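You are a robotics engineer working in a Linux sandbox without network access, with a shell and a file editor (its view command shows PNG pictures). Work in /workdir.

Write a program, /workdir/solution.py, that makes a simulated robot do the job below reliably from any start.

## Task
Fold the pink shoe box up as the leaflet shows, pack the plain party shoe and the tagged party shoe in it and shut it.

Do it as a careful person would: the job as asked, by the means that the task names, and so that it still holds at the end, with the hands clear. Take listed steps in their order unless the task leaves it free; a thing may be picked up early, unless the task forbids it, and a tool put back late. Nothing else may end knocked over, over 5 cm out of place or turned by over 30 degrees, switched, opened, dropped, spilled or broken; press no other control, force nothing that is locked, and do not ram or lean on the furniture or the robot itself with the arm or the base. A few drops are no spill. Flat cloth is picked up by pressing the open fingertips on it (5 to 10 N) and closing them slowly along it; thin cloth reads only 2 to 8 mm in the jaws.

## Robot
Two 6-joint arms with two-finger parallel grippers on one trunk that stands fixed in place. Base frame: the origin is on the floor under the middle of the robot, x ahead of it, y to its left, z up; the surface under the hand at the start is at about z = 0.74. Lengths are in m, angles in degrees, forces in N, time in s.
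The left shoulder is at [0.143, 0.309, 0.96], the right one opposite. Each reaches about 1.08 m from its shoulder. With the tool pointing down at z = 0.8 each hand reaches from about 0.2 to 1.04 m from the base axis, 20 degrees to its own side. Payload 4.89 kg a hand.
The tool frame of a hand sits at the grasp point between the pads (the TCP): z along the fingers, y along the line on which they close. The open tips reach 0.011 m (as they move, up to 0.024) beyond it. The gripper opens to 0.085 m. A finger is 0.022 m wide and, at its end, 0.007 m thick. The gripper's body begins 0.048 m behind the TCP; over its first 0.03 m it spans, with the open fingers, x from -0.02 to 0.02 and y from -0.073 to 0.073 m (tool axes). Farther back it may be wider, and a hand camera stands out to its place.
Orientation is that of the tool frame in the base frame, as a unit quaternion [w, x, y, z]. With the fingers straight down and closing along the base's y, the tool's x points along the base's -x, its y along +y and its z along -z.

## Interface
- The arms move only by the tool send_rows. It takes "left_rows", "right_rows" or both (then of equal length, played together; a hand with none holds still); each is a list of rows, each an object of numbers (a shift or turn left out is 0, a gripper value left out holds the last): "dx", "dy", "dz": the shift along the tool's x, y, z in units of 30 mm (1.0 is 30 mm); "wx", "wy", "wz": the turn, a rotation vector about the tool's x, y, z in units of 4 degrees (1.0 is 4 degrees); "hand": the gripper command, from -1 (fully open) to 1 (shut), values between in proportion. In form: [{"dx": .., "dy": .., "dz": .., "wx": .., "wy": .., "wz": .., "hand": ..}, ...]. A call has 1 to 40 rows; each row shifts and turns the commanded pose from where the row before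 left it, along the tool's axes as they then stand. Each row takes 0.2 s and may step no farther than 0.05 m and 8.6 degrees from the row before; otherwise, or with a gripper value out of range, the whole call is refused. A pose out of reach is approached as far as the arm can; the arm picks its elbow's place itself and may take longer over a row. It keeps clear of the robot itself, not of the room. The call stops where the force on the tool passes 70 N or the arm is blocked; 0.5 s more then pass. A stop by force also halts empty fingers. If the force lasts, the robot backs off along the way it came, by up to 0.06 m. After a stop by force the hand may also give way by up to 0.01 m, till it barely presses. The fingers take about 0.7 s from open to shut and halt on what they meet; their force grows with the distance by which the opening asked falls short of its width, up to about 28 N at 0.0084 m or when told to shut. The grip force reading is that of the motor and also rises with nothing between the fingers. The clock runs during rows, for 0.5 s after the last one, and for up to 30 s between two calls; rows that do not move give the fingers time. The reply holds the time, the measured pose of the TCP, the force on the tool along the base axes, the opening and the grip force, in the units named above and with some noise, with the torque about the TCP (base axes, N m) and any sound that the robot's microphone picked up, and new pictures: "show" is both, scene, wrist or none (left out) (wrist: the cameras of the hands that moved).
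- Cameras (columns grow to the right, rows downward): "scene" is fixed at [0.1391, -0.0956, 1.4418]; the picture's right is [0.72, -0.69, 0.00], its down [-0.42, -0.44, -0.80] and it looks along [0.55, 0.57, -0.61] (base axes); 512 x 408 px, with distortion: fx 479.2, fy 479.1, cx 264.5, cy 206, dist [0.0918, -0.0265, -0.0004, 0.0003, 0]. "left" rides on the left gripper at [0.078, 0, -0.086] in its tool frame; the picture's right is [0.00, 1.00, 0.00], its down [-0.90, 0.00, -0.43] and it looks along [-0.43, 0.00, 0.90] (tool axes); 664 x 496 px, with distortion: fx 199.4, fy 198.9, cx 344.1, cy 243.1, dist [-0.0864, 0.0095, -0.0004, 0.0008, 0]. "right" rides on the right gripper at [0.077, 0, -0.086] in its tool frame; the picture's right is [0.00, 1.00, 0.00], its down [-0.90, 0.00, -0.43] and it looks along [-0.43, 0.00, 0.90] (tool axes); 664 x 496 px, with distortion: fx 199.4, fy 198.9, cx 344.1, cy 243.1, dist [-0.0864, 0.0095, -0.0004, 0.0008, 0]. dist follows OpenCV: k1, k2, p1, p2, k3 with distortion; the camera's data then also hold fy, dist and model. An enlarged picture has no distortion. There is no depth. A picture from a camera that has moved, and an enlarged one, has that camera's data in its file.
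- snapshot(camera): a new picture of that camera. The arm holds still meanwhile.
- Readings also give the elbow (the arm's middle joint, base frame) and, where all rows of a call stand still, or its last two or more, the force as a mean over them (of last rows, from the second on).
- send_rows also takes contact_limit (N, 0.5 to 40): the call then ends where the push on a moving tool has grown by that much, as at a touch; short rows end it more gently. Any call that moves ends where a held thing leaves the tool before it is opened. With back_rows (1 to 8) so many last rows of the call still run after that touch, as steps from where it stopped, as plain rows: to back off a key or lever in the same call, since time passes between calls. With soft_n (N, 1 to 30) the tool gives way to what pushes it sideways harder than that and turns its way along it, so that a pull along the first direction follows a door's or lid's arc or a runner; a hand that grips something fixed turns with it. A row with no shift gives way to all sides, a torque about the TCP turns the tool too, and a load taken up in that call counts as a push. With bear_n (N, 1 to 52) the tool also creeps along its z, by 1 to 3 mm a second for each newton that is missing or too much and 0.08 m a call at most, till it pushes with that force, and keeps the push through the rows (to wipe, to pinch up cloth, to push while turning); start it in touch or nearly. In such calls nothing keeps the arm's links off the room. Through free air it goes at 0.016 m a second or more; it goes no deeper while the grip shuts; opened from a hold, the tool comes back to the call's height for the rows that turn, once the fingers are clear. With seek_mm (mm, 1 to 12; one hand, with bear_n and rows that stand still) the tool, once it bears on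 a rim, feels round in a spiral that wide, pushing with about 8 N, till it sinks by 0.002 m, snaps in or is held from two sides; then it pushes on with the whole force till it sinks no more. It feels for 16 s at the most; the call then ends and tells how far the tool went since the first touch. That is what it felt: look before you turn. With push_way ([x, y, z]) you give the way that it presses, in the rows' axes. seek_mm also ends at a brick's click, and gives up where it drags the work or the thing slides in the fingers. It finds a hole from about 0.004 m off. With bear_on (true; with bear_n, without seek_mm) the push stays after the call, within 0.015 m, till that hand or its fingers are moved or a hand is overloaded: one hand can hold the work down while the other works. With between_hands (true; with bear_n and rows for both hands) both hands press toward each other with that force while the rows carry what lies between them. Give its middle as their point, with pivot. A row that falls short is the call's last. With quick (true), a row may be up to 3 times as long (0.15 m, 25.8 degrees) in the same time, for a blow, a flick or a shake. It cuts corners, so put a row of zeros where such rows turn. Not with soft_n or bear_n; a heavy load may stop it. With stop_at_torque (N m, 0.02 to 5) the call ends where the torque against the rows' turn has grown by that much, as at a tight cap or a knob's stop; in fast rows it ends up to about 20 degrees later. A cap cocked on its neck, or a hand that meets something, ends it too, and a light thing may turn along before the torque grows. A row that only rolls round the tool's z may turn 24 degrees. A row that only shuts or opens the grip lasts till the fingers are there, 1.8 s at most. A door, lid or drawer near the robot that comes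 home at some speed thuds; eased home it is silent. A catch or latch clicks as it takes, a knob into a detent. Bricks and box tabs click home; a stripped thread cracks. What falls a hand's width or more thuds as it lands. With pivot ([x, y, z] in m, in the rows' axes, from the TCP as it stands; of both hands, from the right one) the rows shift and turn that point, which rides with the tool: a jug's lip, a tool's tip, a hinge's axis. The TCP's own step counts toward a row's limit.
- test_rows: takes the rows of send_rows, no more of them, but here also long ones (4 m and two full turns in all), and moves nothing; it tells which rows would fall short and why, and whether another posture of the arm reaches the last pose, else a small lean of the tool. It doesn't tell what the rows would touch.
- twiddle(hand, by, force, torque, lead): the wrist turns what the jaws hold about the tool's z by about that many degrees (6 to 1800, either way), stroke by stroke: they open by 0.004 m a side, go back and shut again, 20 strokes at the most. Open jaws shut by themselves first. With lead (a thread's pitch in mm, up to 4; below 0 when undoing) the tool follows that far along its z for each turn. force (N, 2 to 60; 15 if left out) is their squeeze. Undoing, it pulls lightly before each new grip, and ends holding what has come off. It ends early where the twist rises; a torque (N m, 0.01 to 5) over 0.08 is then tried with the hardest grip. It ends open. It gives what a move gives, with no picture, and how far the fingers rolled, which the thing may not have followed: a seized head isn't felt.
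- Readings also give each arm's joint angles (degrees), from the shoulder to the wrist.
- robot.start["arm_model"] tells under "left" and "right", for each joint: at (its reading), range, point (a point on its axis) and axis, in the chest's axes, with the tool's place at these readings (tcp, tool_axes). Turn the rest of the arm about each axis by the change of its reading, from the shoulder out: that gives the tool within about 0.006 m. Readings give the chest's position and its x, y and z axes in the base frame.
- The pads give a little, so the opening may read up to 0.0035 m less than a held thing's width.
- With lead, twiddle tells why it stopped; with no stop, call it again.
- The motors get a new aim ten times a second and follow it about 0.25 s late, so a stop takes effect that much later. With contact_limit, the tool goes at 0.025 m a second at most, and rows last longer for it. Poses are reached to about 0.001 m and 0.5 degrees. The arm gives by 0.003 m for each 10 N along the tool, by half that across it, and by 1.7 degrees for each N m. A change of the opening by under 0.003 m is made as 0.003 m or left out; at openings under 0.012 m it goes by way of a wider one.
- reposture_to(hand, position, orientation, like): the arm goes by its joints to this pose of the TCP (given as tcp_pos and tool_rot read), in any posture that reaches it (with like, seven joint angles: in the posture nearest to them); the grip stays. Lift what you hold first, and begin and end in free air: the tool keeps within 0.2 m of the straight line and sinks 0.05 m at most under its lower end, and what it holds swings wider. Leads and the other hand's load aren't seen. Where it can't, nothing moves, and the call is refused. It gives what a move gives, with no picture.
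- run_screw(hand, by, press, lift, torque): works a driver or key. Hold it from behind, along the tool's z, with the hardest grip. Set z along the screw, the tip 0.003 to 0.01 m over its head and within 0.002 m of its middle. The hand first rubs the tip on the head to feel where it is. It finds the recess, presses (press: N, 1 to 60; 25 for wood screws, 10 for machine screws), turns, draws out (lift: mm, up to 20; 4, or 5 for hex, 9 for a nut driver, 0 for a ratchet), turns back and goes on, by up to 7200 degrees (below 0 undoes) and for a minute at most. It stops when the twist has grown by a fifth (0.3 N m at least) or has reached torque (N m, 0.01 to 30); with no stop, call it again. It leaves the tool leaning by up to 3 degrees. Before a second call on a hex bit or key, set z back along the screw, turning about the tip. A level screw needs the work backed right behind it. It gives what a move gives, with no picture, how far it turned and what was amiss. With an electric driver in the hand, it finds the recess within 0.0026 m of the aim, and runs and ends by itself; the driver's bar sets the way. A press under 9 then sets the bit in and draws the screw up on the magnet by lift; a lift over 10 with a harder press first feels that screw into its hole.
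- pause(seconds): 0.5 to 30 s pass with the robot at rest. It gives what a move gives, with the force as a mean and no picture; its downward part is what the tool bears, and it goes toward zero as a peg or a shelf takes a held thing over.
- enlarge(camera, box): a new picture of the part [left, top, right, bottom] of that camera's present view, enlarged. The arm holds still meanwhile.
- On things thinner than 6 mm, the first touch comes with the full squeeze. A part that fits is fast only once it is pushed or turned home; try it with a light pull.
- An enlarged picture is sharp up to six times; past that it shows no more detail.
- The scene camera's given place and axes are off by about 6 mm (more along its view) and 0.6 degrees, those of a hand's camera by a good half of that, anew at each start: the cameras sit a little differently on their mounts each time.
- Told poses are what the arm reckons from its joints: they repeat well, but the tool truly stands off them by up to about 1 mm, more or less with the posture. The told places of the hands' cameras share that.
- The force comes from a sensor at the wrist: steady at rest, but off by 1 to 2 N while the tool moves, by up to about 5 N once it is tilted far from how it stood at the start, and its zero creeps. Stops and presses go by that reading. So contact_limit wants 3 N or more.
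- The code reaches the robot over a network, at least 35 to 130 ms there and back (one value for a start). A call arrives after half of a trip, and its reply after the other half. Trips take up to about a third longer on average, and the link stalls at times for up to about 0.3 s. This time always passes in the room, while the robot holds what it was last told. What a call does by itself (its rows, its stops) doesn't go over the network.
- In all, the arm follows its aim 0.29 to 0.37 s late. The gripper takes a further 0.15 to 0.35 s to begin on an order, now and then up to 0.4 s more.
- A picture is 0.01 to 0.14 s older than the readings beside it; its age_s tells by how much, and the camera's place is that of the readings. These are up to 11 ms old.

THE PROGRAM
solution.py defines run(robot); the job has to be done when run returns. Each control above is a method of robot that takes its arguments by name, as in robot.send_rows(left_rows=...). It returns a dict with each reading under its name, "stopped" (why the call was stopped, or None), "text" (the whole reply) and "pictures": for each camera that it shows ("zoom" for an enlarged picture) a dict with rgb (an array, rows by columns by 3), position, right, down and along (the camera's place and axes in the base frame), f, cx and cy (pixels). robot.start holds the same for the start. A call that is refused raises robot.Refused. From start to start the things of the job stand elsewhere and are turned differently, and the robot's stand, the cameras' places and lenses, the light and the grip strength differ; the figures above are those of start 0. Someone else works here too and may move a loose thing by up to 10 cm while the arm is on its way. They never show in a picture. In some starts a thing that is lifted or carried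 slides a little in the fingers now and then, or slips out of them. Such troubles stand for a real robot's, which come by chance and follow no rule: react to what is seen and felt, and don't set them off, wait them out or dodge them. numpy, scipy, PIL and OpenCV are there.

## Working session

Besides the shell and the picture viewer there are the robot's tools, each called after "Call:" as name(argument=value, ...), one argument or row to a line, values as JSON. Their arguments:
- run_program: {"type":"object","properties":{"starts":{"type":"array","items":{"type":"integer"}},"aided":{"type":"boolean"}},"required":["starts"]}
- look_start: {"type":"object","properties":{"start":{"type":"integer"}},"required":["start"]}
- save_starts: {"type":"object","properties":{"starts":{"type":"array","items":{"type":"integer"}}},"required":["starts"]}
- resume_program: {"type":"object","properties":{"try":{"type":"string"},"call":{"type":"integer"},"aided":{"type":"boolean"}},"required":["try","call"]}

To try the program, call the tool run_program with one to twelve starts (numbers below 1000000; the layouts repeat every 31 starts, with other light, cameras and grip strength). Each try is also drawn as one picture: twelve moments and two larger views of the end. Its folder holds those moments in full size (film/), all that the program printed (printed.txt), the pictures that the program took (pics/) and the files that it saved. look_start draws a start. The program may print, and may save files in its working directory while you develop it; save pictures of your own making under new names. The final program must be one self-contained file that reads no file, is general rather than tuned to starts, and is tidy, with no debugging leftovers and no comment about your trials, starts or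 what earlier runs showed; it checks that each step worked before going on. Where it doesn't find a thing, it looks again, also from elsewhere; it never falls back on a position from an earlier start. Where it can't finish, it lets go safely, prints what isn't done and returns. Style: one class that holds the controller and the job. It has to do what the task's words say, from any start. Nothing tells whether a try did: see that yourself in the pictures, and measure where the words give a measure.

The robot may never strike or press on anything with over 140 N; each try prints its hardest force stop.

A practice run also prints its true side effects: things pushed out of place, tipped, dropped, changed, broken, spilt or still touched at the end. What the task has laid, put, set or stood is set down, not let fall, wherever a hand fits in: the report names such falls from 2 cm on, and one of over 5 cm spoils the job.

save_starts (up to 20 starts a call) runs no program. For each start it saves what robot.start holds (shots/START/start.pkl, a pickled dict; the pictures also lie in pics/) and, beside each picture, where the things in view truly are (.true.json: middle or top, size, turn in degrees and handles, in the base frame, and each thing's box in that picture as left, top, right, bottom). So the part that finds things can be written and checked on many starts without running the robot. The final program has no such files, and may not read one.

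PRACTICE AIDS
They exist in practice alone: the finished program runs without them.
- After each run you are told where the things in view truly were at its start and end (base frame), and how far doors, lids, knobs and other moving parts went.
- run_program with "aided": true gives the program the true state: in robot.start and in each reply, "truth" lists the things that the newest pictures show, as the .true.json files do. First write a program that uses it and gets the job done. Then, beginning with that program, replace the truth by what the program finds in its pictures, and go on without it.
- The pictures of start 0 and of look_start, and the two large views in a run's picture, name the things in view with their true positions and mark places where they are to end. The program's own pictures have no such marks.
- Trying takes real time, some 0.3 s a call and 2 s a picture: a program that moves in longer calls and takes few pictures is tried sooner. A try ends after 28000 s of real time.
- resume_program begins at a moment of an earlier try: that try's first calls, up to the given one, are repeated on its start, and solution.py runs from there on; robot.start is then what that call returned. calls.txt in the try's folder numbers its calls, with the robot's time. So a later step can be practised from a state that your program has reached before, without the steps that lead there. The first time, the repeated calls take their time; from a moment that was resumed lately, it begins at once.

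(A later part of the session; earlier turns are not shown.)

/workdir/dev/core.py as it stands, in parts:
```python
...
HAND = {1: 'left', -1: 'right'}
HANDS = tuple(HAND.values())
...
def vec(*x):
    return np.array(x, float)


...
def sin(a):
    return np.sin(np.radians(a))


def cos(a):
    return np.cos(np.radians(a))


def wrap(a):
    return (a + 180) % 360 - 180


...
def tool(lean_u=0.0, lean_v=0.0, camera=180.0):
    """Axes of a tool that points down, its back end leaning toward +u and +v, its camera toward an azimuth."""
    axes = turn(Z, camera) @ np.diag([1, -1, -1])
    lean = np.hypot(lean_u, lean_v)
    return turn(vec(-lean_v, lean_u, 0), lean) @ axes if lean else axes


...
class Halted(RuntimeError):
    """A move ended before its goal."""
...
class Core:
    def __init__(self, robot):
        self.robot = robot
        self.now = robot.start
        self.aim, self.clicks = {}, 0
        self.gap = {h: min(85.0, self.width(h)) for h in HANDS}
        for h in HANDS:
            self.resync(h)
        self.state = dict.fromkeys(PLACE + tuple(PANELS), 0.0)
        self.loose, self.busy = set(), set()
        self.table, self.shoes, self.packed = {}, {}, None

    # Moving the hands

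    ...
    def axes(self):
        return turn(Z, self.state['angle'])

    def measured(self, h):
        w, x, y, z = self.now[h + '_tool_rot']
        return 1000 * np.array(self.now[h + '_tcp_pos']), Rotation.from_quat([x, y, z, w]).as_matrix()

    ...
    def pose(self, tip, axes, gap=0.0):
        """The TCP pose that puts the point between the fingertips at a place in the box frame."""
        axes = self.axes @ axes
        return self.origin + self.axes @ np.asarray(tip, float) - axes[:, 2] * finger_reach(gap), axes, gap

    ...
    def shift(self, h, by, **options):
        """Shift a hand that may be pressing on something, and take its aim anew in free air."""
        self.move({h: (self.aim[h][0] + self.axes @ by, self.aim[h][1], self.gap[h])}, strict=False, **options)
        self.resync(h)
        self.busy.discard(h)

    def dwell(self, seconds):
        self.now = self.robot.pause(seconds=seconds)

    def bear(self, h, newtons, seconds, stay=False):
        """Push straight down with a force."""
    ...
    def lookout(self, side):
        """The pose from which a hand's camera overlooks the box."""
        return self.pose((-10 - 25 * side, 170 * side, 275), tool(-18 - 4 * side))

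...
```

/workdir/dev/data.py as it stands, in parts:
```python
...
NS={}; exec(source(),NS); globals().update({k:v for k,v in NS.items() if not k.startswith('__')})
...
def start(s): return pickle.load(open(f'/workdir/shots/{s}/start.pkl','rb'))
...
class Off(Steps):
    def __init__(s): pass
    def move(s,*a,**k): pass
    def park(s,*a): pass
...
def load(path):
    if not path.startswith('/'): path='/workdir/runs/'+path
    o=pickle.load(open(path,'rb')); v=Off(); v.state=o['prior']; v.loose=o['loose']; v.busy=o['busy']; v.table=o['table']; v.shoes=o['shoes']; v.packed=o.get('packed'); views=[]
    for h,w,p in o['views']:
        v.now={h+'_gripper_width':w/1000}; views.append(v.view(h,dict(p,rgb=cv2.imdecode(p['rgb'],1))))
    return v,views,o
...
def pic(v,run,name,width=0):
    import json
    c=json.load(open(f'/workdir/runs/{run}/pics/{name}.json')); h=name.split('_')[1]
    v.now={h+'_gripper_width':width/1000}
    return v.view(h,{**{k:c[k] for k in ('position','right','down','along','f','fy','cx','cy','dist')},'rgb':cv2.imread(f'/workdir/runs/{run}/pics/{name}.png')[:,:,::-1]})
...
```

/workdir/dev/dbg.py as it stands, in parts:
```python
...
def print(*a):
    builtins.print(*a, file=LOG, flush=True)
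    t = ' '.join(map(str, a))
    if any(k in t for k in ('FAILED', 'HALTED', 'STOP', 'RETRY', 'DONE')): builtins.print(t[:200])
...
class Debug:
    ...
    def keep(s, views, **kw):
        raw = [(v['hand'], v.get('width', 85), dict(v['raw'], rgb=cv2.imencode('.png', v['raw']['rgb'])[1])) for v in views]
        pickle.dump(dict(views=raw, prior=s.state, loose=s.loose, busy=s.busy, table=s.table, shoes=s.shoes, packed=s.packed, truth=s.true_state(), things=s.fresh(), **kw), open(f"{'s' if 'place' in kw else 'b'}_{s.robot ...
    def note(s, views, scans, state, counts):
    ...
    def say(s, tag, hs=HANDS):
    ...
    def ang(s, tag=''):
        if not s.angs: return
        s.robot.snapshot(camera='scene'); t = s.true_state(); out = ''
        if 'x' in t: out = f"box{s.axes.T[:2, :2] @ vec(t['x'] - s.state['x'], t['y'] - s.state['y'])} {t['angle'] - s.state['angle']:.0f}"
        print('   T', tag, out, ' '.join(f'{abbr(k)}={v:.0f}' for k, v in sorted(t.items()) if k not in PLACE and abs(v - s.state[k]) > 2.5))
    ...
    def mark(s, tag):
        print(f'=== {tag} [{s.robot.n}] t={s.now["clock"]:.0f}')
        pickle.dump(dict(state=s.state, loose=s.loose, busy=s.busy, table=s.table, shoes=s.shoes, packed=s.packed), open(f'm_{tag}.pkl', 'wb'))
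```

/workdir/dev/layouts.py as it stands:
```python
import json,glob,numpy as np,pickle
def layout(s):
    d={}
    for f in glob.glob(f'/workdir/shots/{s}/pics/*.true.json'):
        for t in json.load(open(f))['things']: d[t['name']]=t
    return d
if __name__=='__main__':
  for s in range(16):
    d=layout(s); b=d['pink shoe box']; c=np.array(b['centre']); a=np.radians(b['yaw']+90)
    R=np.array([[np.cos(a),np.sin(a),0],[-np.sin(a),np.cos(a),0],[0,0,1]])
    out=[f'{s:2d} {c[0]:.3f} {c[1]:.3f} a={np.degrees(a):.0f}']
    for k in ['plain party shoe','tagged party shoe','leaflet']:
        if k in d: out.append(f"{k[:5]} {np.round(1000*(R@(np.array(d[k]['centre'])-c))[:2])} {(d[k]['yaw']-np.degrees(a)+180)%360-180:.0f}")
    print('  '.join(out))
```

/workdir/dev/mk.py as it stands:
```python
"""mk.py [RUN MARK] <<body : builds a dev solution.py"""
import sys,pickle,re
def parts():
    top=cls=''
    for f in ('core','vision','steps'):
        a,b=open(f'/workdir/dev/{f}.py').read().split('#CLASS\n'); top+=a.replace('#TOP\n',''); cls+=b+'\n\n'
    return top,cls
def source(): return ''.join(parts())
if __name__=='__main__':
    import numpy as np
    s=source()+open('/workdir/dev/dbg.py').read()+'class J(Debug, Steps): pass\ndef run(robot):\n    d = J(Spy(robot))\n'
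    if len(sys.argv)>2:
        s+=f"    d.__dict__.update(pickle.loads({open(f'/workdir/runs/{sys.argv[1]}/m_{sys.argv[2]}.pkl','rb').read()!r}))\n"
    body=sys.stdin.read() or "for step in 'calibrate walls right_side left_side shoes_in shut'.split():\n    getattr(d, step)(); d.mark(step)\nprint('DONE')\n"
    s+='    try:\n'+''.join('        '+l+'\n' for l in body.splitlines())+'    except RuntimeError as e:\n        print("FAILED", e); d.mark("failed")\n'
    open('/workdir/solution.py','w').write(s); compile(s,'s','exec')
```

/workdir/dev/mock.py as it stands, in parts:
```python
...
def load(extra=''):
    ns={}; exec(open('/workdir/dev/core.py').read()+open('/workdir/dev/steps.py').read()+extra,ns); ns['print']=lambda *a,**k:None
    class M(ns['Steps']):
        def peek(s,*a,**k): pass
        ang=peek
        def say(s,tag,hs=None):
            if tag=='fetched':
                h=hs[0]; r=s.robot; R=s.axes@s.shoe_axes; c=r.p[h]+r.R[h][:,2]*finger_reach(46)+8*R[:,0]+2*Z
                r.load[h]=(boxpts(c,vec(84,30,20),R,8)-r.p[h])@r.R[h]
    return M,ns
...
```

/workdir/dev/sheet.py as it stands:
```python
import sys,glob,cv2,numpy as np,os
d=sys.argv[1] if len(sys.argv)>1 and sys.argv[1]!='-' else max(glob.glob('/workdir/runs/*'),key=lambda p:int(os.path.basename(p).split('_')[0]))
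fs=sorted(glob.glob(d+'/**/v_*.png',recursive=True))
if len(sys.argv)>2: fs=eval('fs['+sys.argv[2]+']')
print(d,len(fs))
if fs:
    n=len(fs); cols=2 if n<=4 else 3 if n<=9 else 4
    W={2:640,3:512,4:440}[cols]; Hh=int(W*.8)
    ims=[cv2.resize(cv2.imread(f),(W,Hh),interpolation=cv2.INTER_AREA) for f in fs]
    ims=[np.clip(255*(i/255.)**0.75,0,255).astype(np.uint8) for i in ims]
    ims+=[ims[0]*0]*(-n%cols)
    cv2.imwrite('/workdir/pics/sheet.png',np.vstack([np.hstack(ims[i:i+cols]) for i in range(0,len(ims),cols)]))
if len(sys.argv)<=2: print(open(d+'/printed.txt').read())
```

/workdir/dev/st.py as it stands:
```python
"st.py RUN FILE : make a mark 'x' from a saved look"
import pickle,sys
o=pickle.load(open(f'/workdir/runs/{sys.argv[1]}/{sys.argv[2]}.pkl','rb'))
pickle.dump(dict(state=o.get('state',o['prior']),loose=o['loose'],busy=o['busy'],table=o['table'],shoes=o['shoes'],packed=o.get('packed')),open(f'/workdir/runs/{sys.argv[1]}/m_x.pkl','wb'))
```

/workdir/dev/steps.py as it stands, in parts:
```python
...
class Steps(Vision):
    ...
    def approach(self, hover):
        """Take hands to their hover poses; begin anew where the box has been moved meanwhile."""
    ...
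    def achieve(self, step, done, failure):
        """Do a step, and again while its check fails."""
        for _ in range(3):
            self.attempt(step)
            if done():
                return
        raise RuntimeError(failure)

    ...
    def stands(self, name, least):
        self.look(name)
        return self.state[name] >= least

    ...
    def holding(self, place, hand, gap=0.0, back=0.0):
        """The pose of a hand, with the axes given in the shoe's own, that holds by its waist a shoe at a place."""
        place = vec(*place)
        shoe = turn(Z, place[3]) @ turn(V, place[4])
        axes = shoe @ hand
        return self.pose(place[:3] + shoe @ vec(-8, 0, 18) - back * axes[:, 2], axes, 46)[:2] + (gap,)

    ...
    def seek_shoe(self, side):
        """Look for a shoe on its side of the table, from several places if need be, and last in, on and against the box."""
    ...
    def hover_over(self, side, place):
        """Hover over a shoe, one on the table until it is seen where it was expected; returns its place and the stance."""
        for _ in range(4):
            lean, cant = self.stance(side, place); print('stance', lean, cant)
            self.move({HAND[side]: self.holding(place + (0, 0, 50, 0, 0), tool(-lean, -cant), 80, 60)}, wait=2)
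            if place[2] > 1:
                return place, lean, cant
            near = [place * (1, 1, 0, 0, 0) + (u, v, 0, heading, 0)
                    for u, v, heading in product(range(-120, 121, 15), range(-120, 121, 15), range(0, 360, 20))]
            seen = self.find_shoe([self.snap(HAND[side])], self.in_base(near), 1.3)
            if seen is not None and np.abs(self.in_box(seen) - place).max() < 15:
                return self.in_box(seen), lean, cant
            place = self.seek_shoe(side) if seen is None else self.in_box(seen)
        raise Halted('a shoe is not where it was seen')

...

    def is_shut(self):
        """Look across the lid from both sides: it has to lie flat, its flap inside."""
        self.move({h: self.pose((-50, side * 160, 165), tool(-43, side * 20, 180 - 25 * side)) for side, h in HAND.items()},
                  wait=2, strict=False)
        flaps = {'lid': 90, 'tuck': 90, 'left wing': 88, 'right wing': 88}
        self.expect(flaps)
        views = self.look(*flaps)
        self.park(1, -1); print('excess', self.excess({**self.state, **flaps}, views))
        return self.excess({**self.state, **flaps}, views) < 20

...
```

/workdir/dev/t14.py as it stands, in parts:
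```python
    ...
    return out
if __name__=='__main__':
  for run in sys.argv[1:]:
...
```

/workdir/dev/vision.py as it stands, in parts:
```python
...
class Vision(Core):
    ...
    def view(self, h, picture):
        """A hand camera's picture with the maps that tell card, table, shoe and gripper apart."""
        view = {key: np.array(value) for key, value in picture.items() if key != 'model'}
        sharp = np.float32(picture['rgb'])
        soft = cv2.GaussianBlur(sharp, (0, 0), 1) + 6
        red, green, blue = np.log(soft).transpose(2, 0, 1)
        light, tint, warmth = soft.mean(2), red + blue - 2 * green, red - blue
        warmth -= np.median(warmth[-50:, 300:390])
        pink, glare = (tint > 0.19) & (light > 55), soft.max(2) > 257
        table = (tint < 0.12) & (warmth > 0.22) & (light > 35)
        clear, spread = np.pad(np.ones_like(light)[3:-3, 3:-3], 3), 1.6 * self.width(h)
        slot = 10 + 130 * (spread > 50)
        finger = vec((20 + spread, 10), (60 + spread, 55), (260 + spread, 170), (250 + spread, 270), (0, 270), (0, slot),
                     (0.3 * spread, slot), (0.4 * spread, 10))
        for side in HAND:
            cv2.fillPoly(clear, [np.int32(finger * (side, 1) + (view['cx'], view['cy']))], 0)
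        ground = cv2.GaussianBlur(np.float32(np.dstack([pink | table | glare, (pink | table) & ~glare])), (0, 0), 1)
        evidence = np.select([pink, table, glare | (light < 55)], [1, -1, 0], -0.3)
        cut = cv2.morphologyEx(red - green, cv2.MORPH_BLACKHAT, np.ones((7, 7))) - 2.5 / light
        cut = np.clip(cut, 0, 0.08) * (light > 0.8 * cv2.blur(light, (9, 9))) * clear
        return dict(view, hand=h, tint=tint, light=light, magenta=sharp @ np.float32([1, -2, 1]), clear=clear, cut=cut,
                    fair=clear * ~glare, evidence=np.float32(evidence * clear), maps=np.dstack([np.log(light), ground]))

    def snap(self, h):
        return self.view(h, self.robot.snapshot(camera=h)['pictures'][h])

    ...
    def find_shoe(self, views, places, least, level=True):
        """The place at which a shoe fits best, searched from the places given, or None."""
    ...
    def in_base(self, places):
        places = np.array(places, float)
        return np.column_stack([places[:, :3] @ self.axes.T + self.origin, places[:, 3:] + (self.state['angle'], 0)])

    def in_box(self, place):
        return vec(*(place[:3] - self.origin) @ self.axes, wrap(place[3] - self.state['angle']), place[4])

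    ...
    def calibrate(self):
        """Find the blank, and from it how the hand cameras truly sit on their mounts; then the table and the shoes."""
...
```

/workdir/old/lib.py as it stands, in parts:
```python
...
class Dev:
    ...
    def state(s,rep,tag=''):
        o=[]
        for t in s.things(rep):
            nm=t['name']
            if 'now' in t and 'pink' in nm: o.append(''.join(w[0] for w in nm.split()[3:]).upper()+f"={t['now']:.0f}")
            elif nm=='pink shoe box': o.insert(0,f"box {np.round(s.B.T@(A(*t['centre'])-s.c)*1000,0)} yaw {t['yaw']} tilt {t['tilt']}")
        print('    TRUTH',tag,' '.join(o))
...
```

View /workdir/pics/w.png

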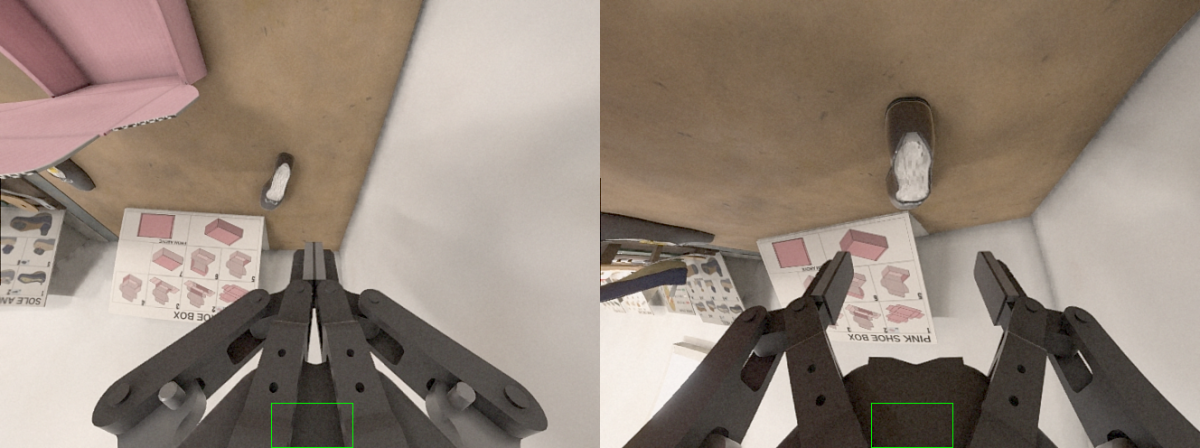

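```bash
cd /workdir/dev; python3 - <<'EOF'
s=open('vision.py').read()
s=s.replace("        warmth -= np.median(warmth[-50:, 300:390])\n","        self.greys[h].append(np.median(warmth[-50:, 300:390]))\n        warmth -= np.median(self.greys[h])\n")
s=s.replace('''        """A hand camera's picture with the maps that tell card, table, shoe and gripper apart."""''','''        """A hand camera's picture with the maps that tell card, table, shoe and gripper apart.

        The grey gripper at the foot of each picture gives the camera's colour cast.
        """''')
open('vision.py','w').write(s)
s=open('core.py').read()
s=s.replace("        self.table, self.shoes, self.packed = {}, {}, None\n","        self.table, self.shoes, self.packed = {}, {}, None\n        self.greys = {h: [] for h in HANDS}\n")
open('core.py','w').write(s)
s=open('dbg.py').read()
s=s.replace("packed=s.packed","packed=s.packed, greys=s.greys")
open('dbg.py','w').write(s)
s=open('st.py').read()
s=s.replace("packed=o.get('packed')","packed=o.get('packed'),greys=o.get('greys',{'left':[],'right':[]})")
open('st.py','w').write(s)
s=open('data.py').read()
s=s.replace("    def __init__(s): pass\n","    def __init__(s): s.greys={h:[] for h in HANDS}\n").replace("v.packed=o.get('packed');","v.packed=o.get('packed'); v.greys=o.get('greys',v.greys);")
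open('data.py','w').write(s)
s=open('steps.py').read()
old=s[s.index("            self.move({HAND[side]: self.holding(place + (0, 0, 50, 0, 0), tool(-lean, -cant), 80, 60)}, wait=2)"):s.index("        raise Halted('a shoe is not where it was seen')")]
new='''            hover = {HAND[side]: self.holding(place + (0, 0, 50, 0, 0), tool(-lean, -cant), 80, 60)}
            self.move(hover, wait=2)
            if place[2] > 1:
                return place, lean, cant
            near = [place * (1, 1, 0, 0, 0) + (u, v, 0, heading, 0)
                    for u, v, heading in product(range(-120, 121, 15), range(-120, 121, 15), range(0, 360, 20))]
            seen = self.find_shoe([self.snap(HAND[side])], self.in_base(near), 1.3)
            expected, place = place, self.seek_shoe(side) if seen is None else self.in_box(seen)
            if np.abs(wrap(place - expected)).max() < 15:
                self.move(hover)
                return place, lean, cant
'''
s=s.replace(old,new)
s=s.replace('''    def is_shut(self):''','''    def firm_walls(self):
        """Press the side walls' rims home once more, as the wings rub on them on their way in."""
        def over(side, z):
            return self.pose((0, side * 106, z), tool(0, side * 12, 180 - 70 * side))
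        for side, h in HAND.items():
            self.approach(lambda: {h: over(side, 130)})
            self.move({h: over(side, 72)}, step=15)
            self.bear(h, 12, 2); self.say('firm', [h]); self.ang()
            self.shift(h, 80 * Z); self.ang()
            self.park(side)

    def is_shut(self):''')
open('steps.py','w').write(s)
EOF
python3 - <<'EOF'
from data import *
v=Off(); v.state=dict(x=624,y=-7,angle=-42); v.packed=None; v.greys['left']=[.19]*9
for n,wd in (('247_left',0),('249_left',80)):
    w=pic(v,'066_start33',n,wd)
    pl=np.array([(966+a,-60+b,740,-65+c,0) for a in range(-60,61,15) for b in range(-60,61,15) for c in range(0,360,20)],float)
    v.find_shoe([w],pl,0); print(v.score,v.got)
EOF
tail -3 ../runs/065_start12/log.txt; cd ..; python3 dev/mk.py 065_start12 shut <<'EOF'
d.greys={'left':[],'right':[]}; d.angs=True
d.state.update({'lid': 90, 'tuck': 90, 'left wing': 88, 'right wing': 88}); d.loose=set()
d.firm_walls()
d.dwell(20); d.ang('end')
print(d.is_shut())
EOF
```

```text
1.9015985 [964.  -58.  740.  -66.6   0. ]
1.7297273 [966.  -55.  740.  -66.6   0. ]
excess 28
=== shut [301] t=739
DONE
```

Call:
resume_program(
  try="065_start12",
  call=301,
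  aided=true,
)

```text
start 12: the program ran to its end; ended at 791 s after 24 calls; force stops 0; side effects: none; picture: runs/067_start12/film.png
truly, at the start (base frame, m): pink shoe box middle [0.664, 0.011, 0.741], turned -156.0 degrees; plain party shoe middle [1.017, -0.013, 0.76], turned -18.0 degrees; pink shoe box inside top [0.666, 0.007, 0.743], turned -156.0 degrees; tagged party shoe middle [0.543, -0.284, 0.76], turned -48.0 degrees; pink shoe box front wall middle [0.624, 0.103, 0.741], turned to 0.0 degrees (shut 90.0, open 0.0); pink shoe box right front ear middle [0.5, 0.047, 0.741], turned to -0.0 degrees (shut 90.0, open 0.0); steel shank middle [0.557, -0.524, 0.779], turned 135.0 degrees; leather sole middle [0.473, -0.552, 0.782], turned 135.0 degrees; pink shoe box right lid wing middle [0.635, -0.222, 0.741], turned to 0.0 degrees (shut 90.0, open 0.0); pink shoe box left front ear middle [0.748, 0.157, 0.741], turned to -0.0 degrees (shut 90.0, open 0.0); pink shoe box right outer wall middle [0.536, -0.046, 0.741], turned to 0.0 degrees (shut 90.0, open 0.0); sole rest middle [0.491, -0.534, 0.77], turned 135.0 degrees; pink shoe box tuck flap middle [0.783, -0.259, 0.741], turned to -0.0 degrees (shut 90.0, open 0.0); pink shoe box right wall top middle [0.504, -0.06, 0.741], turned to 0.0 degrees (shut 90.0, open 0.0); pink shoe box right inner wall middle [0.473, -0.074, 0.741], turned to 0.0 degrees (shut 90.0, open 0.0); pink shoe box lid middle [0.745, -0.172, 0.741], turned to -0.0 degrees (shut 90.0, open 0.0)
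truly, at the end (base frame, m): pink shoe box right wall top middle [0.578, -0.131, 0.805], turned to 84.1 degrees (shut 90.0, open 0.0); pink shoe box left wall top middle [0.666, 0.061, 0.805], turned to 86.7 degrees (shut 90.0, open 0.0); pink shoe box right lid wing middle [0.58, -0.123, 0.779], turned to 88.4 degrees (shut 90.0, open 0.0); pink shoe box left lid wing middle [0.662, 0.055, 0.779], turned to 87.9 degrees (shut 90.0, open 0.0); pink shoe box right outer wall middle [0.577, -0.134, 0.773], turned to 89.6 degrees (shut 90.0, open 0.0); pink shoe box right inner wall middle [0.58, -0.127, 0.774], turned to 95.9 degrees (shut 90.0, open 0.0); pink shoe box left outer wall middle [0.667, 0.064, 0.773], turned to 89.6 degrees (shut 90.0, open 0.0); pink shoe box left inner wall middle [0.664, 0.058, 0.774], turned to 93.6 degrees (shut 90.0, open 0.0); pink shoe box lid middle [0.622, -0.035, 0.803], turned to 90.2 degrees (shut 90.0, open 0.0); pink shoe box tuck flap middle [0.561, -0.007, 0.773], turned to 89.4 degrees (shut 90.0, open 0.0); pink shoe box front wall middle [0.559, -0.006, 0.773], turned to 89.2 degrees (shut 90.0, open 0.0); pink shoe box back wall middle [0.684, -0.063, 0.773], turned to 91.2 degrees (shut 90.0, open 0.0); steel shank middle [0.557, -0.524, 0.779], turned 135.0 degrees; leather sole middle [0.473, -0.552, 0.782], turned 135.0 degrees
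truly, parts that move: pink shoe box front wall turns from 90 (shut) to 0 (open) degrees: 0 at the start, 0 to 153 on the way, 89.2 at the end; pink shoe box right front ear turns from 90 (shut) to 0 (open) degrees: -0 at the start, -52.1 to 158.5 on the way, 89.6 at the end; pink shoe box right lid wing turns from 90 (shut) to 0 (open) degrees: 0 at the start, -0.6 to 93.8 on the way, 88.4 at the end; pink shoe box left front ear turns from 90 (shut) to 0 (open) degrees: -0 at the start, -52.1 to 160.3 on the way, 89.6 at the end; pink shoe box right outer wall turns from 90 (shut) to 0 (open) degrees: 0 at the start, -0.1 to 90.7 on the way, 89.6 at the end; pink shoe box tuck flap turns from 90 (shut) to 0 (open) degrees: -0 at the start, -1.4 to 120.6 on the way, 89.4 at the end; pink shoe box right wall top turns from 90 (shut) to 0 (open) degrees: 0 at the start, 0 to 88.2 on the way, 84.1 at the end; pink shoe box right inner wall turns from 90 (shut) to 0 (open) degrees: 0 at the start, 0 to 124.1 on the way, 95.9 at the end
```

```bash
cd /workdir; cat runs/067_start12/log.txt | cut -c1-200
```

```text
[3] look 211/270 min0.70 d[-0.5 -0.2] ERR[-1.1 2.5] -0.4
[5] firm |l [ 1 106 66] F[-4 0 13] w0.0
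   T  box[ 0.6 -2.7] -0 LI=94 LT=87 RT=84
   T   LI=94 LT=87 RT=84
[12] look 453/506 min0.83 d[ 0.1 -1.2]
[14] firm |r [ 1 -105 66] F[-2 -1 12] w0.0
   T   LI=94 LT=87 RI=96 RT=84
   T   LI=94 LT=87 RI=96 RT=84
   T end  LI=94 LT=87 RI=96 RT=84
[23] look 535/639 min0.80 d[-0.1 -1.2] LW=89(88) L=88(90) RW=65(88) T=90(89)
excess 0
True
```

```bash
cd /workdir; python3 - <<'EOF'
s=open('dev/steps.py').read()
a=s.index("    def firm_walls(self):"); b=s.index("    def is_shut(self):")
open('dev/steps.py','w').write(s[:a]+s[b:])
EOF
python3 dev/mk.py <<'EOF'
d.calibrate(); d.mark('calibrate')
print(d.table, d.shoes)
d.achieve(d.raise_front, lambda: d.stands('front', 65), 'front'); d.mark('front')
EOF
```

```text
(no output)
```

Call:
run_program(
  starts=[0],
  aided=true,
)

```text
start 0: the program ran to its end; ended at 179 s after 81 calls; force stops 0; side effects: none; picture: runs/068_start0/film.png
truly, at the start (base frame, m): pink shoe box middle [0.549, 0.478, 0.741], turned -88.0 degrees; plain party shoe middle [0.742, 0.73, 0.76], turned 25.0 degrees; pink shoe box inside top [0.553, 0.478, 0.743], turned -88.0 degrees; tagged party shoe middle [0.647, 0.184, 0.76], turned 17.0 degrees; pink shoe box left outer wall middle [0.543, 0.618, 0.741], turned to 0.0 degrees (shut 90.0, open 0.0); pink shoe box left front ear middle [0.444, 0.61, 0.741], turned to -0.0 degrees (shut 90.0, open 0.0); leather sole middle [0.775, -0.055, 0.782], turned 180.0 degrees; pink shoe box left wall top middle [0.542, 0.652, 0.741], turned to 0.0 degrees (shut 90.0, open 0.0); pink shoe box left inner wall middle [0.541, 0.687, 0.741], turned to 0.0 degrees (shut 90.0, open 0.0); pink shoe box front wall middle [0.448, 0.474, 0.741], turned to 0.0 degrees (shut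 90.0, open 0.0); pink shoe box left back ear middle [0.643, 0.617, 0.741], turned to 0.0 degrees (shut 90.0, open 0.0); unsoled court shoe middle [0.775, -0.179, 0.83], turned -180.0 degrees; sole rest middle [0.775, -0.03, 0.77], turned -180.0 degrees; pink shoe box back wall middle [0.649, 0.482, 0.741], turned to -0.0 degrees (shut 90.0, open 0.0); steel shank middle [0.815, 0.023, 0.779], turned 180.0 degrees; pink shoe box right inner wall middle [0.557, 0.269, 0.741], turned to 0.0 degrees (shut 90.0, open 0.0)
truly, at the end (base frame, m): pink shoe box middle [0.552, 0.464, 0.741], turned -87.0 degrees; plain party shoe middle [0.742, 0.73, 0.76], turned 25.0 degrees; pink shoe box inside top [0.556, 0.465, 0.743], turned -87.0 degrees; tagged party shoe middle [0.647, 0.184, 0.76], turned 17.0 degrees; pink shoe box right outer wall middle [0.558, 0.324, 0.742], turned to 0.1 degrees (shut 90.0, open 0.0); pink shoe box right wall top middle [0.56, 0.29, 0.742], turned to -0.0 degrees (shut 90.0, open 0.0); pink shoe box right inner wall middle [0.562, 0.255, 0.742], turned to -0.0 degrees (shut 90.0, open 0.0); pink shoe box right back ear middle [0.657, 0.333, 0.742], turned to 0.1 degrees (shut 90.0, open 0.0); pink shoe box right front ear middle [0.462, 0.324, 0.753], turned to 0.0 degrees (shut 90.0, open 0.0); pink shoe box front wall middle [0.455, 0.46, 0.754], turned to 23.1 degrees (shut 90.0, open 0.0); pink shoe box back wall middle [0.653, 0.469, 0.742], turned to 0.0 degrees (shut 90.0, open 0.0); pink shoe box right lid wing middle [0.759, 0.353, 0.742], turned to 0.0 degrees (shut 90.0, open 0.0); pink shoe box lid middle [0.752, 0.473, 0.742], turned to -0.0 degrees (shut 90.0, open 0.0); pink shoe box left outer wall middle [0.546, 0.604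, 0.742], turned to 0.1 degrees (shut 90.0, open 0.0); pink shoe box left front ear middle [0.45, 0.596, 0.753], turned to -0.0 degrees (shut 90.0, open 0.0); pink shoe box left back ear middle [0.645, 0.605, 0.742], turned to 0.0 degrees (shut 90.0, open 0.0)
truly, parts that move: pink shoe box left outer wall turns from 90 (shut) to 0 (open) degrees: 0 at the start, 0 to 0.1 on the way, 0.1 at the end; pink shoe box left front ear turns from 90 (shut) to 0 (open) degrees: -0 at the start, -0 to -0 on the way, -0 at the end; pink shoe box left wall top turns from 90 (shut) to 0 (open) degrees: 0 at the start, -0.1 to 0 on the way, -0.1 at the end; pink shoe box left inner wall turns from 90 (shut) to 0 (open) degrees: 0 at the start, 0 to 0 on the way, -0 at the end; pink shoe box front wall turns from 90 (shut) to 0 (open) degrees: 0 at the start, 0 to 50.5 on the way, 23.1 at the end; pink shoe box left back ear turns from 90 (shut) to 0 (open) degrees: 0 at the start, 0 to 0 on the way, 0 at the end; pink shoe box back wall turns from 90 (shut) to 0 (open) degrees: -0 at the start, -0 to -0 on the way, 0 at the end; pink shoe box right inner wall turns from 90 (shut) to 0 (open) degrees: 0 at the start, 0 to 0 on the way, -0 at the end
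[40] RETRY front
[57] HALTED |l [-160 0 40] F[-1 0 0] w0.0 |r [ 53 -38 3] F[-1 -5 39] w0.0 ## left hand out of reach, approached as far as the arm can: row 7 (row 7: the arm would meet the robot's body; short by 0.005
[66] RETRY front
[79] |l [ 22 -55 256] F[-0 1 0] w0.0 |r [ 27 -155 234] F[ 2 -0 -1] w0.0 STOP in row 12 (left hand): the arm was blocked (hand on the other arm); the commanded pose is now the measured one
[81] RETRY front
FAILED front
```

```bash
cd /workdir; cut -c1-330 runs/068_start0/log.txt | head -24; python3 dev/sheet.py 2>/dev/null | tail -1
```

```text
[11] |r [ 29 -156 240] F[-0 -1 0] w0.0 ## right hand out of reach, approached as far as the arm can: row 5 (row 5: joint 3 at its end (1 is at the shoulder); short by 0.012 m and 8.0 degrees)
[13] |r [ 30 -155 238] F[0 0 0] w0.0 ## right hand out of reach, approached as far as the arm can: row 1 (row 1: joint 3 at its end (1 is at the shoulder); short by 0.026 m and 5.0 degrees)
[15] |r [ 30 -154 236] F[ 0 0 -0] w0.0 ## right hand out of reach, approached as far as the arm can: row 1 (row 1: joint 3 at its end (1 is at the shoulder); short by 0.01 m and 6.0 degrees)
[17] look 2410/2448 min0.98 d[ 5.4 -0.2] ERR[ 0.3 -1.9] 0.2
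[17] shoe 1.51 [203.8 245.2 0. 19.4 0. ] ERRplain[ 1. -1.6 0. ] -3 t0
[17] shoe 1.56 [ 86.4 -297.6 0. 18.6 0. ] ERRtagge[-0.3 -1.9 0. ] 4 t0
=== calibrate [17] t=26
{'angle': np.float64(-0.02609891141362297), 'front': np.float64(-172.0), 'back': np.float64(484.0), 'left': np.float64(460.0), 'right': np.float64(-380.0), 'origin': array([549.4, 476.1, 740. ]), 'axes': array([[ 1.,  0.,  0.],
       [-0.,  1.,  0.],
       [ 0.,  0.,  1.]])} {1: array([743.5, 729. , 740. ,  21.6,   0. ]), -1: array([647.3, 182.1, 740. ,  20.8,   0. ])}
[20] look 359/387 min0.89 d[0.1 0. ] ERR[ 0.4 -1.9] 0.2
lifted 17.1 [-7.6  0.8  2.6] centre -1.5 low -0.4
[32] |l [-155 -1 36] F[ 0 1 -0] w0.0 err[ -3 -31 32] ## left hand out of reach, approached as far as the arm can: row 6 (row 6: the arm would meet the robot's body; short by 0.002 m and 3.0 degrees)
[35] front bent |l [-78 -86 5] F[-8 -0 25] w0.0 err[ -47 -116 -13] |r [ 54 -38 3] F[ 0 -2 39] w0.0 err[3 1 0]
[38] |l [-11 -90 195] F[-19 8 5] w0.0 |r [ 33 -141 197] F[19 -7 -6] w0.0 ## left hand out of reach, approached as far as the arm can: row 8 (row 8: the arm would meet the other arm; short by 0.014 m and 5.0 degrees) ## right hand out of reach, approached as far as the arm can: row 8 (row 8: the arm would meet the other arm; shor
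[40] look 489/499 min0.96 d[ 1.4 -4.5] ERR[-0.1 -2.3] 0.2 F=10(8)
[40] RETRY front
[43] look 345/368 min0.90 d[0.3 0.2] ERR[ 0.2 -2.2] 0.2
lifted 11.4 [-10.7   1.4   5.1] centre -1.3 low 1.0
[57] HALTED |l [-160 0 40] F[-1 0 0] w0.0 |r [ 53 -38 3] F[-1 -5 39] w0.0 ## left hand out of reach, approached as far as the arm can: row 7 (row 7: the arm would meet the robot's body; short by 0.005 m and 7.0 degrees)
[66] look 707/718 min0.98 d[ 1.2 -6.4] ERR[ 0.4 -1.7] 0.5 F=25(23)
[66] RETRY front
[69] look 342/365 min0.91 d[0.3 0. ] ERR[ 0.7 -1.6] 0.5
[73] |l [-154 15 59] F[-1 0 0] w0.0 err[ -2 -15 54] ## left hand out of reach, approached as far as the arm can: row 7 (row 7: the arm would meet the robot's body; short by 0.002 m and 3.0 degrees)
```

View /workdir/runs/068_start0/film.png

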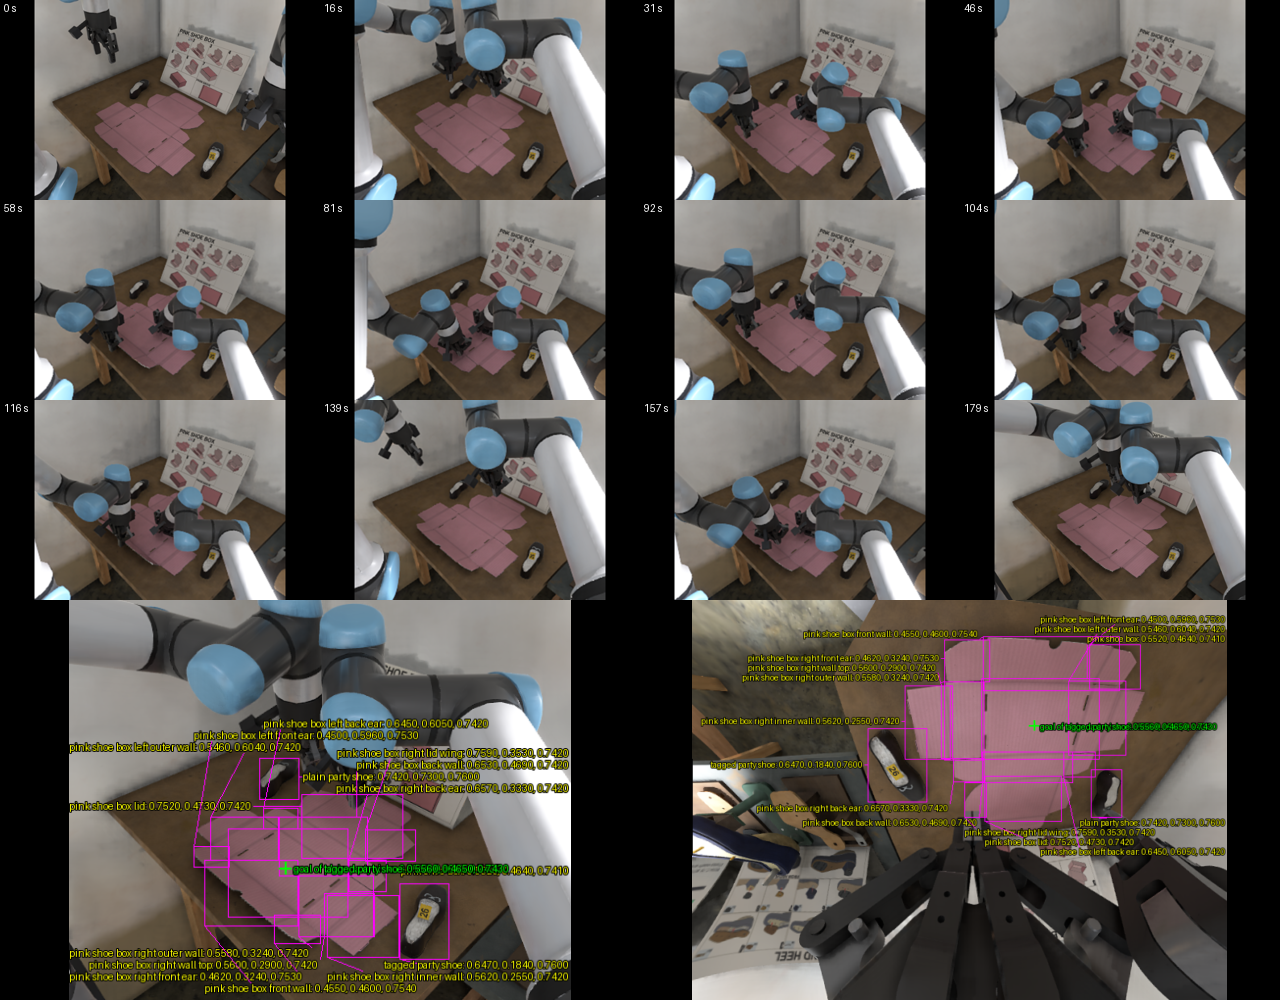

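```bash
cd /workdir; python3 - <<'EOF'
import pickle,numpy as np
st=pickle.load(open('shots/0/start.pkl','rb'))
for h in ('left','right'):
    m=st['arm_model'][h]; print(h,m['at'],m['range']); print(np.round(np.array(m['point'])*1000+[0,0,960]).tolist()); print(np.round(m['axis'],2).tolist())
EOF
python3 dev/mk.py 068_start0 calibrate <<'EOF'
import itertools
d.state.update(x=549, y=478, angle=0)
def test(h, pose):
    rows, _ = d.rows({h: [pose]}, 45, 8)
    t = robot.test_rows(**{h + '_rows': rows[h][:40]})['text']
    return t
print(test('left', d.pose((-145, 30, 8), tool(-35, 0, 270))))
d.move({'right': d.pose((0, -400, 275), tool(0))})
for lean, z in ((-35, 8), (0, 5), (-50, 190)):
  for y in (300, 420, 520, 640):
    out = []
    for x in range(620, 250, -30):
        d.state.update(x=x, y=y)
        t = test('left', d.pose((0, 0, z), tool(lean, 0, 270)))
        out.append(f"{x}:" + ('B' if 'body' in t else 'J' + t.split('joint ')[1][0] if 'joint ' in t else 'A' if 'other arm' in t else '?' if 'short by' in t else '.'))
    print(lean, y, *out)
EOF
```

```text
left [-36.72, -5.55, 0.0, 104.84, 99.27, 89.94, -36.72] [[-170.0, 170.0], [-95.0, 112.0], [0.0, 0.0], [2.0, 164.0], [-66.0, 273.0], [-170.0, 170.0], [-175.0, 175.0]]
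[[60.0, 420.0, 960.0], [142.0, 309.0, 960.0], [142.0, 309.0, 960.0], [31.0, 390.0, 1383.0], [341.0, 621.0, 1320.0], [417.0, 519.0, 1320.0], [498.0, 579.0, 1220.0]]
[[0.0, 0.0, -1.0], [-0.6, 0.8, 0.0], [0.0, 0.0, 0.0], [-0.6, 0.8, 0.0], [0.6, -0.8, 0.0], [0.8, 0.6, -0.0], [-0.0, 0.0, 1.0]]
right [29.66, 22.65, 0.0, 75.43, 98.12, 89.99, 29.67] [[-170.0, 170.0], [-95.0, 112.0], [0.0, 0.0], [2.0, 164.0], [-66.0, 273.0], [-170.0, 170.0], [-175.0, 175.0]]
[[60.0, -420.0, 960.0], [-8.0, -300.0, 960.0], [-8.0, -300.0, 960.0], [199.0, -333.0, 1352.0], [536.0, -141.0, 1297.0], [473.0, -30.0, 1297.0], [560.0, 19.0, 1197.0]]
[[0.0, 0.0, 1.0], [-0.49, 0.87, 0.0], [0.0, 0.0, 0.0], [-0.49, 0.87, 0.0], [0.49, -0.87, 0.0], [-0.87, -0.49, -0.0], [0.0, 0.0, -1.0]]
```

Call:
resume_program(
  try="068_start0",
  call=17,
  aided=true,
)

```text
start 0: the program ran to its end; ended at 36 s after 158 calls; force stops 0; side effects: none; picture: runs/069_start0/film.png
truly, at the start (base frame, m): pink shoe box middle [0.549, 0.478, 0.741], turned -88.0 degrees; plain party shoe middle [0.742, 0.73, 0.76], turned 25.0 degrees; pink shoe box inside top [0.553, 0.478, 0.743], turned -88.0 degrees; tagged party shoe middle [0.647, 0.184, 0.76], turned 17.0 degrees; pink shoe box left outer wall middle [0.543, 0.618, 0.741], turned to 0.0 degrees (shut 90.0, open 0.0); pink shoe box left front ear middle [0.444, 0.61, 0.741], turned to -0.0 degrees (shut 90.0, open 0.0); leather sole middle [0.775, -0.055, 0.782], turned 180.0 degrees; pink shoe box left wall top middle [0.542, 0.652, 0.741], turned to 0.0 degrees (shut 90.0, open 0.0); pink shoe box left inner wall middle [0.541, 0.687, 0.741], turned to 0.0 degrees (shut 90.0, open 0.0); pink shoe box front wall middle [0.448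, 0.474, 0.741], turned to 0.0 degrees (shut 90.0, open 0.0); pink shoe box left back ear middle [0.643, 0.617, 0.741], turned to 0.0 degrees (shut 90.0, open 0.0); unsoled court shoe middle [0.775, -0.179, 0.83], turned -180.0 degrees; sole rest middle [0.775, -0.03, 0.77], turned -180.0 degrees; pink shoe box back wall middle [0.649, 0.482, 0.741], turned to -0.0 degrees (shut 90.0, open 0.0); steel shank middle [0.815, 0.023, 0.779], turned 180.0 degrees; pink shoe box right inner wall middle [0.557, 0.269, 0.741], turned to 0.0 degrees (shut 90.0, open 0.0)
truly, at the end (base frame, m): pink shoe box middle [0.549, 0.478, 0.741], turned -88.0 degrees; plain party shoe middle [0.742, 0.73, 0.76], turned 25.0 degrees; pink shoe box inside top [0.553, 0.478, 0.743], turned -88.0 degrees; tagged party shoe middle [0.647, 0.184, 0.76], turned 17.0 degrees; pink shoe box left wall top middle [0.542, 0.652, 0.741], turned to 0.0 degrees (shut 90.0, open 0.0); pink shoe box left outer wall middle [0.543, 0.618, 0.741], turned to 0.0 degrees (shut 90.0, open 0.0); pink shoe box left front ear middle [0.444, 0.61, 0.741], turned to -0.0 degrees (shut 90.0, open 0.0); pink shoe box left inner wall middle [0.541, 0.687, 0.741], turned to 0.0 degrees (shut 90.0, open 0.0); pink shoe box left back ear middle [0.643, 0.617, 0.741], turned to 0.0 degrees (shut 90.0, open 0.0); pink shoe box front wall middle [0.448, 0.474, 0.741], turned to 0.0 degrees (shut 90.0, open 0.0); pink shoe box right inner wall middle [0.557, 0.269, 0.741], turned to 0.0 degrees (shut 90.0, open 0.0); leather sole middle [0.775, -0.055, 0.782], turned 180.0 degrees; pink shoe box back wall middle [0.649, 0.482, 0.741], turned to -0.0 degrees (shut 90.0, open 0.0); pink shoe box right wall top middle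 [0.555, 0.303, 0.741], turned to 0.0 degrees (shut 90.0, open 0.0); steel shank middle [0.815, 0.023, 0.779], turned 180.0 degrees; sole rest middle [0.775, -0.03, 0.77], turned -180.0 degrees
truly, parts that move: pink shoe box left outer wall turns from 90 (shut) to 0 (open) degrees: 0 at the start, 0 to 0 on the way, 0 at the end; pink shoe box left front ear turns from 90 (shut) to 0 (open) degrees: -0 at the start, -0 to -0 on the way, -0 at the end; pink shoe box left wall top turns from 90 (shut) to 0 (open) degrees: 0 at the start, 0 to 0 on the way, 0 at the end; pink shoe box left inner wall turns from 90 (shut) to 0 (open) degrees: 0 at the start, 0 to 0 on the way, 0 at the end; pink shoe box front wall turns from 90 (shut) to 0 (open) degrees: 0 at the start, 0 to 0 on the way, 0 at the end; pink shoe box left back ear turns from 90 (shut) to 0 (open) degrees: 0 at the start, 0 to 0 on the way, 0 at the end; pink shoe box back wall turns from 90 (shut) to 0 (open) degrees: -0 at the start, -0 to -0 on the way, -0 at the end; pink shoe box right inner wall turns from 90 (shut) to 0 (open) degrees: 0 at the start, 0 to 0 on the way, 0 at the end
```

```bash
cd /workdir; cut -c1-700 runs/069_start0/log.txt; grep -o "left hand out of reach.*" -h runs/068_start0/printed.txt | head -3; python3 - <<'EOF'
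import sys; sys.path.insert(0,'/workdir/dev')
import re
s=open('/workdir/dev/model.py').read()
print(re.findall('from core.*',s))
EOF
```

```text
left hand would fall short: row 9, 10, 11, 12 (row 9: the arm would meet the robot's body; short by 0.013 m and 4.0 degrees; another posture of the arm reaches the last pose)
-35 300 620:. 590:. 560:. 530:. 500:. 470:. 440:B 410:B 380:B 350:B 320:B 290:B 260:B
-35 420 620:. 590:. 560:. 530:. 500:. 470:B 440:B 410:B 380:B 350:B 320:B 290:B 260:B
-35 520 620:. 590:. 560:. 530:. 500:. 470:. 440:B 410:B 380:B 350:B 320:B 290:B 260:B
-35 640 620:. 590:. 560:. 530:. 500:. 470:. 440:. 410:. 380:B 350:B 320:B 290:B 260:B
0 300 620:. 590:. 560:. 530:. 500:. 470:. 440:. 410:. 380:. 350:. 320:. 290:B 260:B
0 420 620:. 590:. 560:. 530:. 500:. 470:. 440:. 410:. 380:. 350:. 320:B 290:B 260:B
0 520 620:. 590:. 560:. 530:. 500:. 470:. 440:. 410:. 380:. 350:. 320:. 290:B 260:B
0 640 620:. 590:. 560:. 530:. 500:. 470:. 440:. 410:. 380:. 350:. 320:. 290:. 260:.
-50 300 620:. 590:. 560:. 530:. 500:. 470:B 440:B 410:B 380:B 350:B 320:B 290:B 260:B
-50 420 620:. 590:. 560:. 530:. 500:B 470:B 440:B 410:B 380:B 350:B 320:B 290:B 260:B
-50 520 620:. 590:. 560:. 530:. 500:. 470:B 440:B 410:B 380:B 350:B 320:B 290:B 260:B
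-50 640 620:. 590:. 560:. 530:. 500:. 470:. 440:. 410:. 380:. 350:. 320:. 290:B 260:B
left hand out of reach, approached as far as the arm can: row 7 (row 7: the arm would meet the robot's body; short by 0.005
['from core import *']
```

```bash
cd /workdir/dev; cat > kin.py <<'EOF'
"vectorised reach model and recorded pose sequences per stage (box frame)"
from data import *
ST=start(10)
class Rec:
    class Refused(Exception): pass
    def __init__(s): s.start=ST; s.rows=[]; s.tag=''; s.stop=None
    def place(s,d):
        s.p={};s.R={};s.g={}
        for side,h in HAND.items(): s.p[h],s.R[h],s.g[h]=d.lookout(side); d.aim[h]=s.p[h],s.R[h]; d.gap[h]=0
        d.now=s.reply()
    def reply(s,stopped=None,text=''):
        r={'stopped':stopped,'text':text,'clock':0}
        for h in HANDS:
            x,y,z,w=Rotation.from_matrix(s.R[h]).as_quat(); r.update({h+'_tcp_pos':s.p[h]/1000,h+'_tool_rot':[w,x,y,z],h+'_gripper_width':s.g[h]/1000,h+'_force':[0,0,0]})
        return r
    def pause(s,seconds): return s.reply()
    def send_rows(s,left_rows=None,right_rows=None,**o):
        rows={h:r for h,r in (('left',left_rows),('right',right_rows)) if r}
        for i in range(len(next(iter(rows.values())))):
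            for h,r in rows.items():
                g=lambda *k:vec(*[r[i].get(x,0) for x in k])
                s.p[h]=s.p[h]+s.R[h]@g('dx','dy','dz')*30; s.R[h]=s.R[h]@Rotation.from_rotvec(g('wx','wy','wz')*4,degrees=True).as_matrix()
                if 'hand' in r[i]: s.g[h]=(1-r[i]['hand'])*42.5
            s.rows.append([(s.p[h].copy(),s.R[h].copy(),s.g[h]) for h in HANDS])
        return s.reply(text='click' if 'bear_n' in o else '')
class Dry(Steps):
    def say(s,*a,**k): pass
    ang=heights=shoe_truth=say
    def snap(s,h): return None
    def locate(s,*a,**k): return s.state
    def find_shoe(s,views,places,*a,**k): return None
    def excess(s,*a): return 0
    def hover_over(s,side,place): return place,s.lean,0
    def width(s,h):
        w=super().width(h); return w or s.thick
NS['print']=lambda *a,**k:None
def record(f,**state):
    r=Rec(); d=Dry.__new__(Dry); d.thick=3; d.lean=0; Steps.__init__(d,r); d.state.update(x=600,y=0,angle=-30,**state); r.place(d); f(d)
    P=np.array([[(h[0]-d.origin)@d.axes for h in row] for row in r.rows]); R=np.array([[d.axes.T@h[1] for h in row] for row in r.rows])
    keep=[0]
    for i in range(1,len(P)):
        if np.abs(P[i]-P[keep[-1]]).max()>15 or np.abs(R[i]-R[keep[-1]]).max()>.07: keep.append(i)
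    return P[keep],R[keep]
def un(v): return v/np.linalg.norm(v,axis=-1,keepdims=True)
def arm(side,p,R):
    "capsules and margins; p (n,3), R (n,3,3) in the base frame"
    b=vec(60,420*side,960); z=R[:,:,2]; W=p-242*z; d=W-b; r=np.hypot(d[:,0],d[:,1])
    phi=np.arctan2(d[:,1],d[:,0])+side*np.arcsin(np.minimum(134/r,1)); f=np.stack([np.cos(phi),np.sin(phi),0*phi],1); o=np.cross(Z,f)
    n=np.cross(o,z); s5=np.linalg.norm(n,axis=1); n=un(n); up=np.cross(n,o)
    w2=W+100*np.cross(un(np.cross(o,z)),o)*0
    a5=un(np.cross(o,z)); a5=-a5*np.sign(1)
    return b,W,r,f,o,a5,s5
if __name__=='__main__':
    import model
    A=model.Arm('left'); B=model.Arm('right')
    for side,a in ((1,A),(-1,B)):
        p=vec(600,50,800); R=tool(-20,10*side,150); print(a.ik(p,R),a.q); _,_,pts,ax=a.fk(a.q); print(pts.round()); print(ax.round(2))
        print([np.round(x,2).tolist() for x in arm(side,p[None],R[None])])
EOF
python3 kin.py
```

```text
0.0065939554927467725 [ 21.9  34.  112.3 168.7  88.2  -7.7]
[[  60.  420.  960.]
 [   8.  292.  960.]
 [ 278.  325. 1312.]
 [ 479.  244.  986.]
 [ 432.  126.  986.]
 [ 552.   74.  931.]]
[[ 0.   0.  -1. ]
 [ 0.4  0.9  0. ]
 [ 0.4  0.9  0. ]
 [-0.4 -0.9 -0. ]
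 [ 0.9 -0.3  0.4]
 [-0.3  0.2  0.9]]
[[60.0, 420.0, 960.0], [[517.65, 91.17, 1023.8]], [563.54], [[0.93, -0.37, -0.0]], [[0.37, 0.93, -0.0]], [[0.86, -0.35, 0.38]], [1.0]]
0.026967743157115365 [ 30.8  39.5 101.  162.8  91.6  60.4]
[[  60. -420.  960.]
 [ -11. -301.  960.]
 [ 289. -276. 1288.]
 [ 503. -148.  986.]
 [ 438.  -39.  986.]
 [ 552.   26.  931.]]
[[ 0.   0.   1. ]
 [-0.5  0.9  0. ]
 [-0.5  0.9  0. ]
 [ 0.5 -0.9 -0. ]
 [-0.8 -0.5 -0.4]
 [ 0.3  0.2 -0.9]]
[[60.0, -420.0, 960.0], [[517.65, 8.83, 1023.8]], [627.17], [[0.86, 0.51, 0.0]], [[-0.51, 0.86, 0.0]], [[0.79, 0.47, 0.38]], [1.0]]
```

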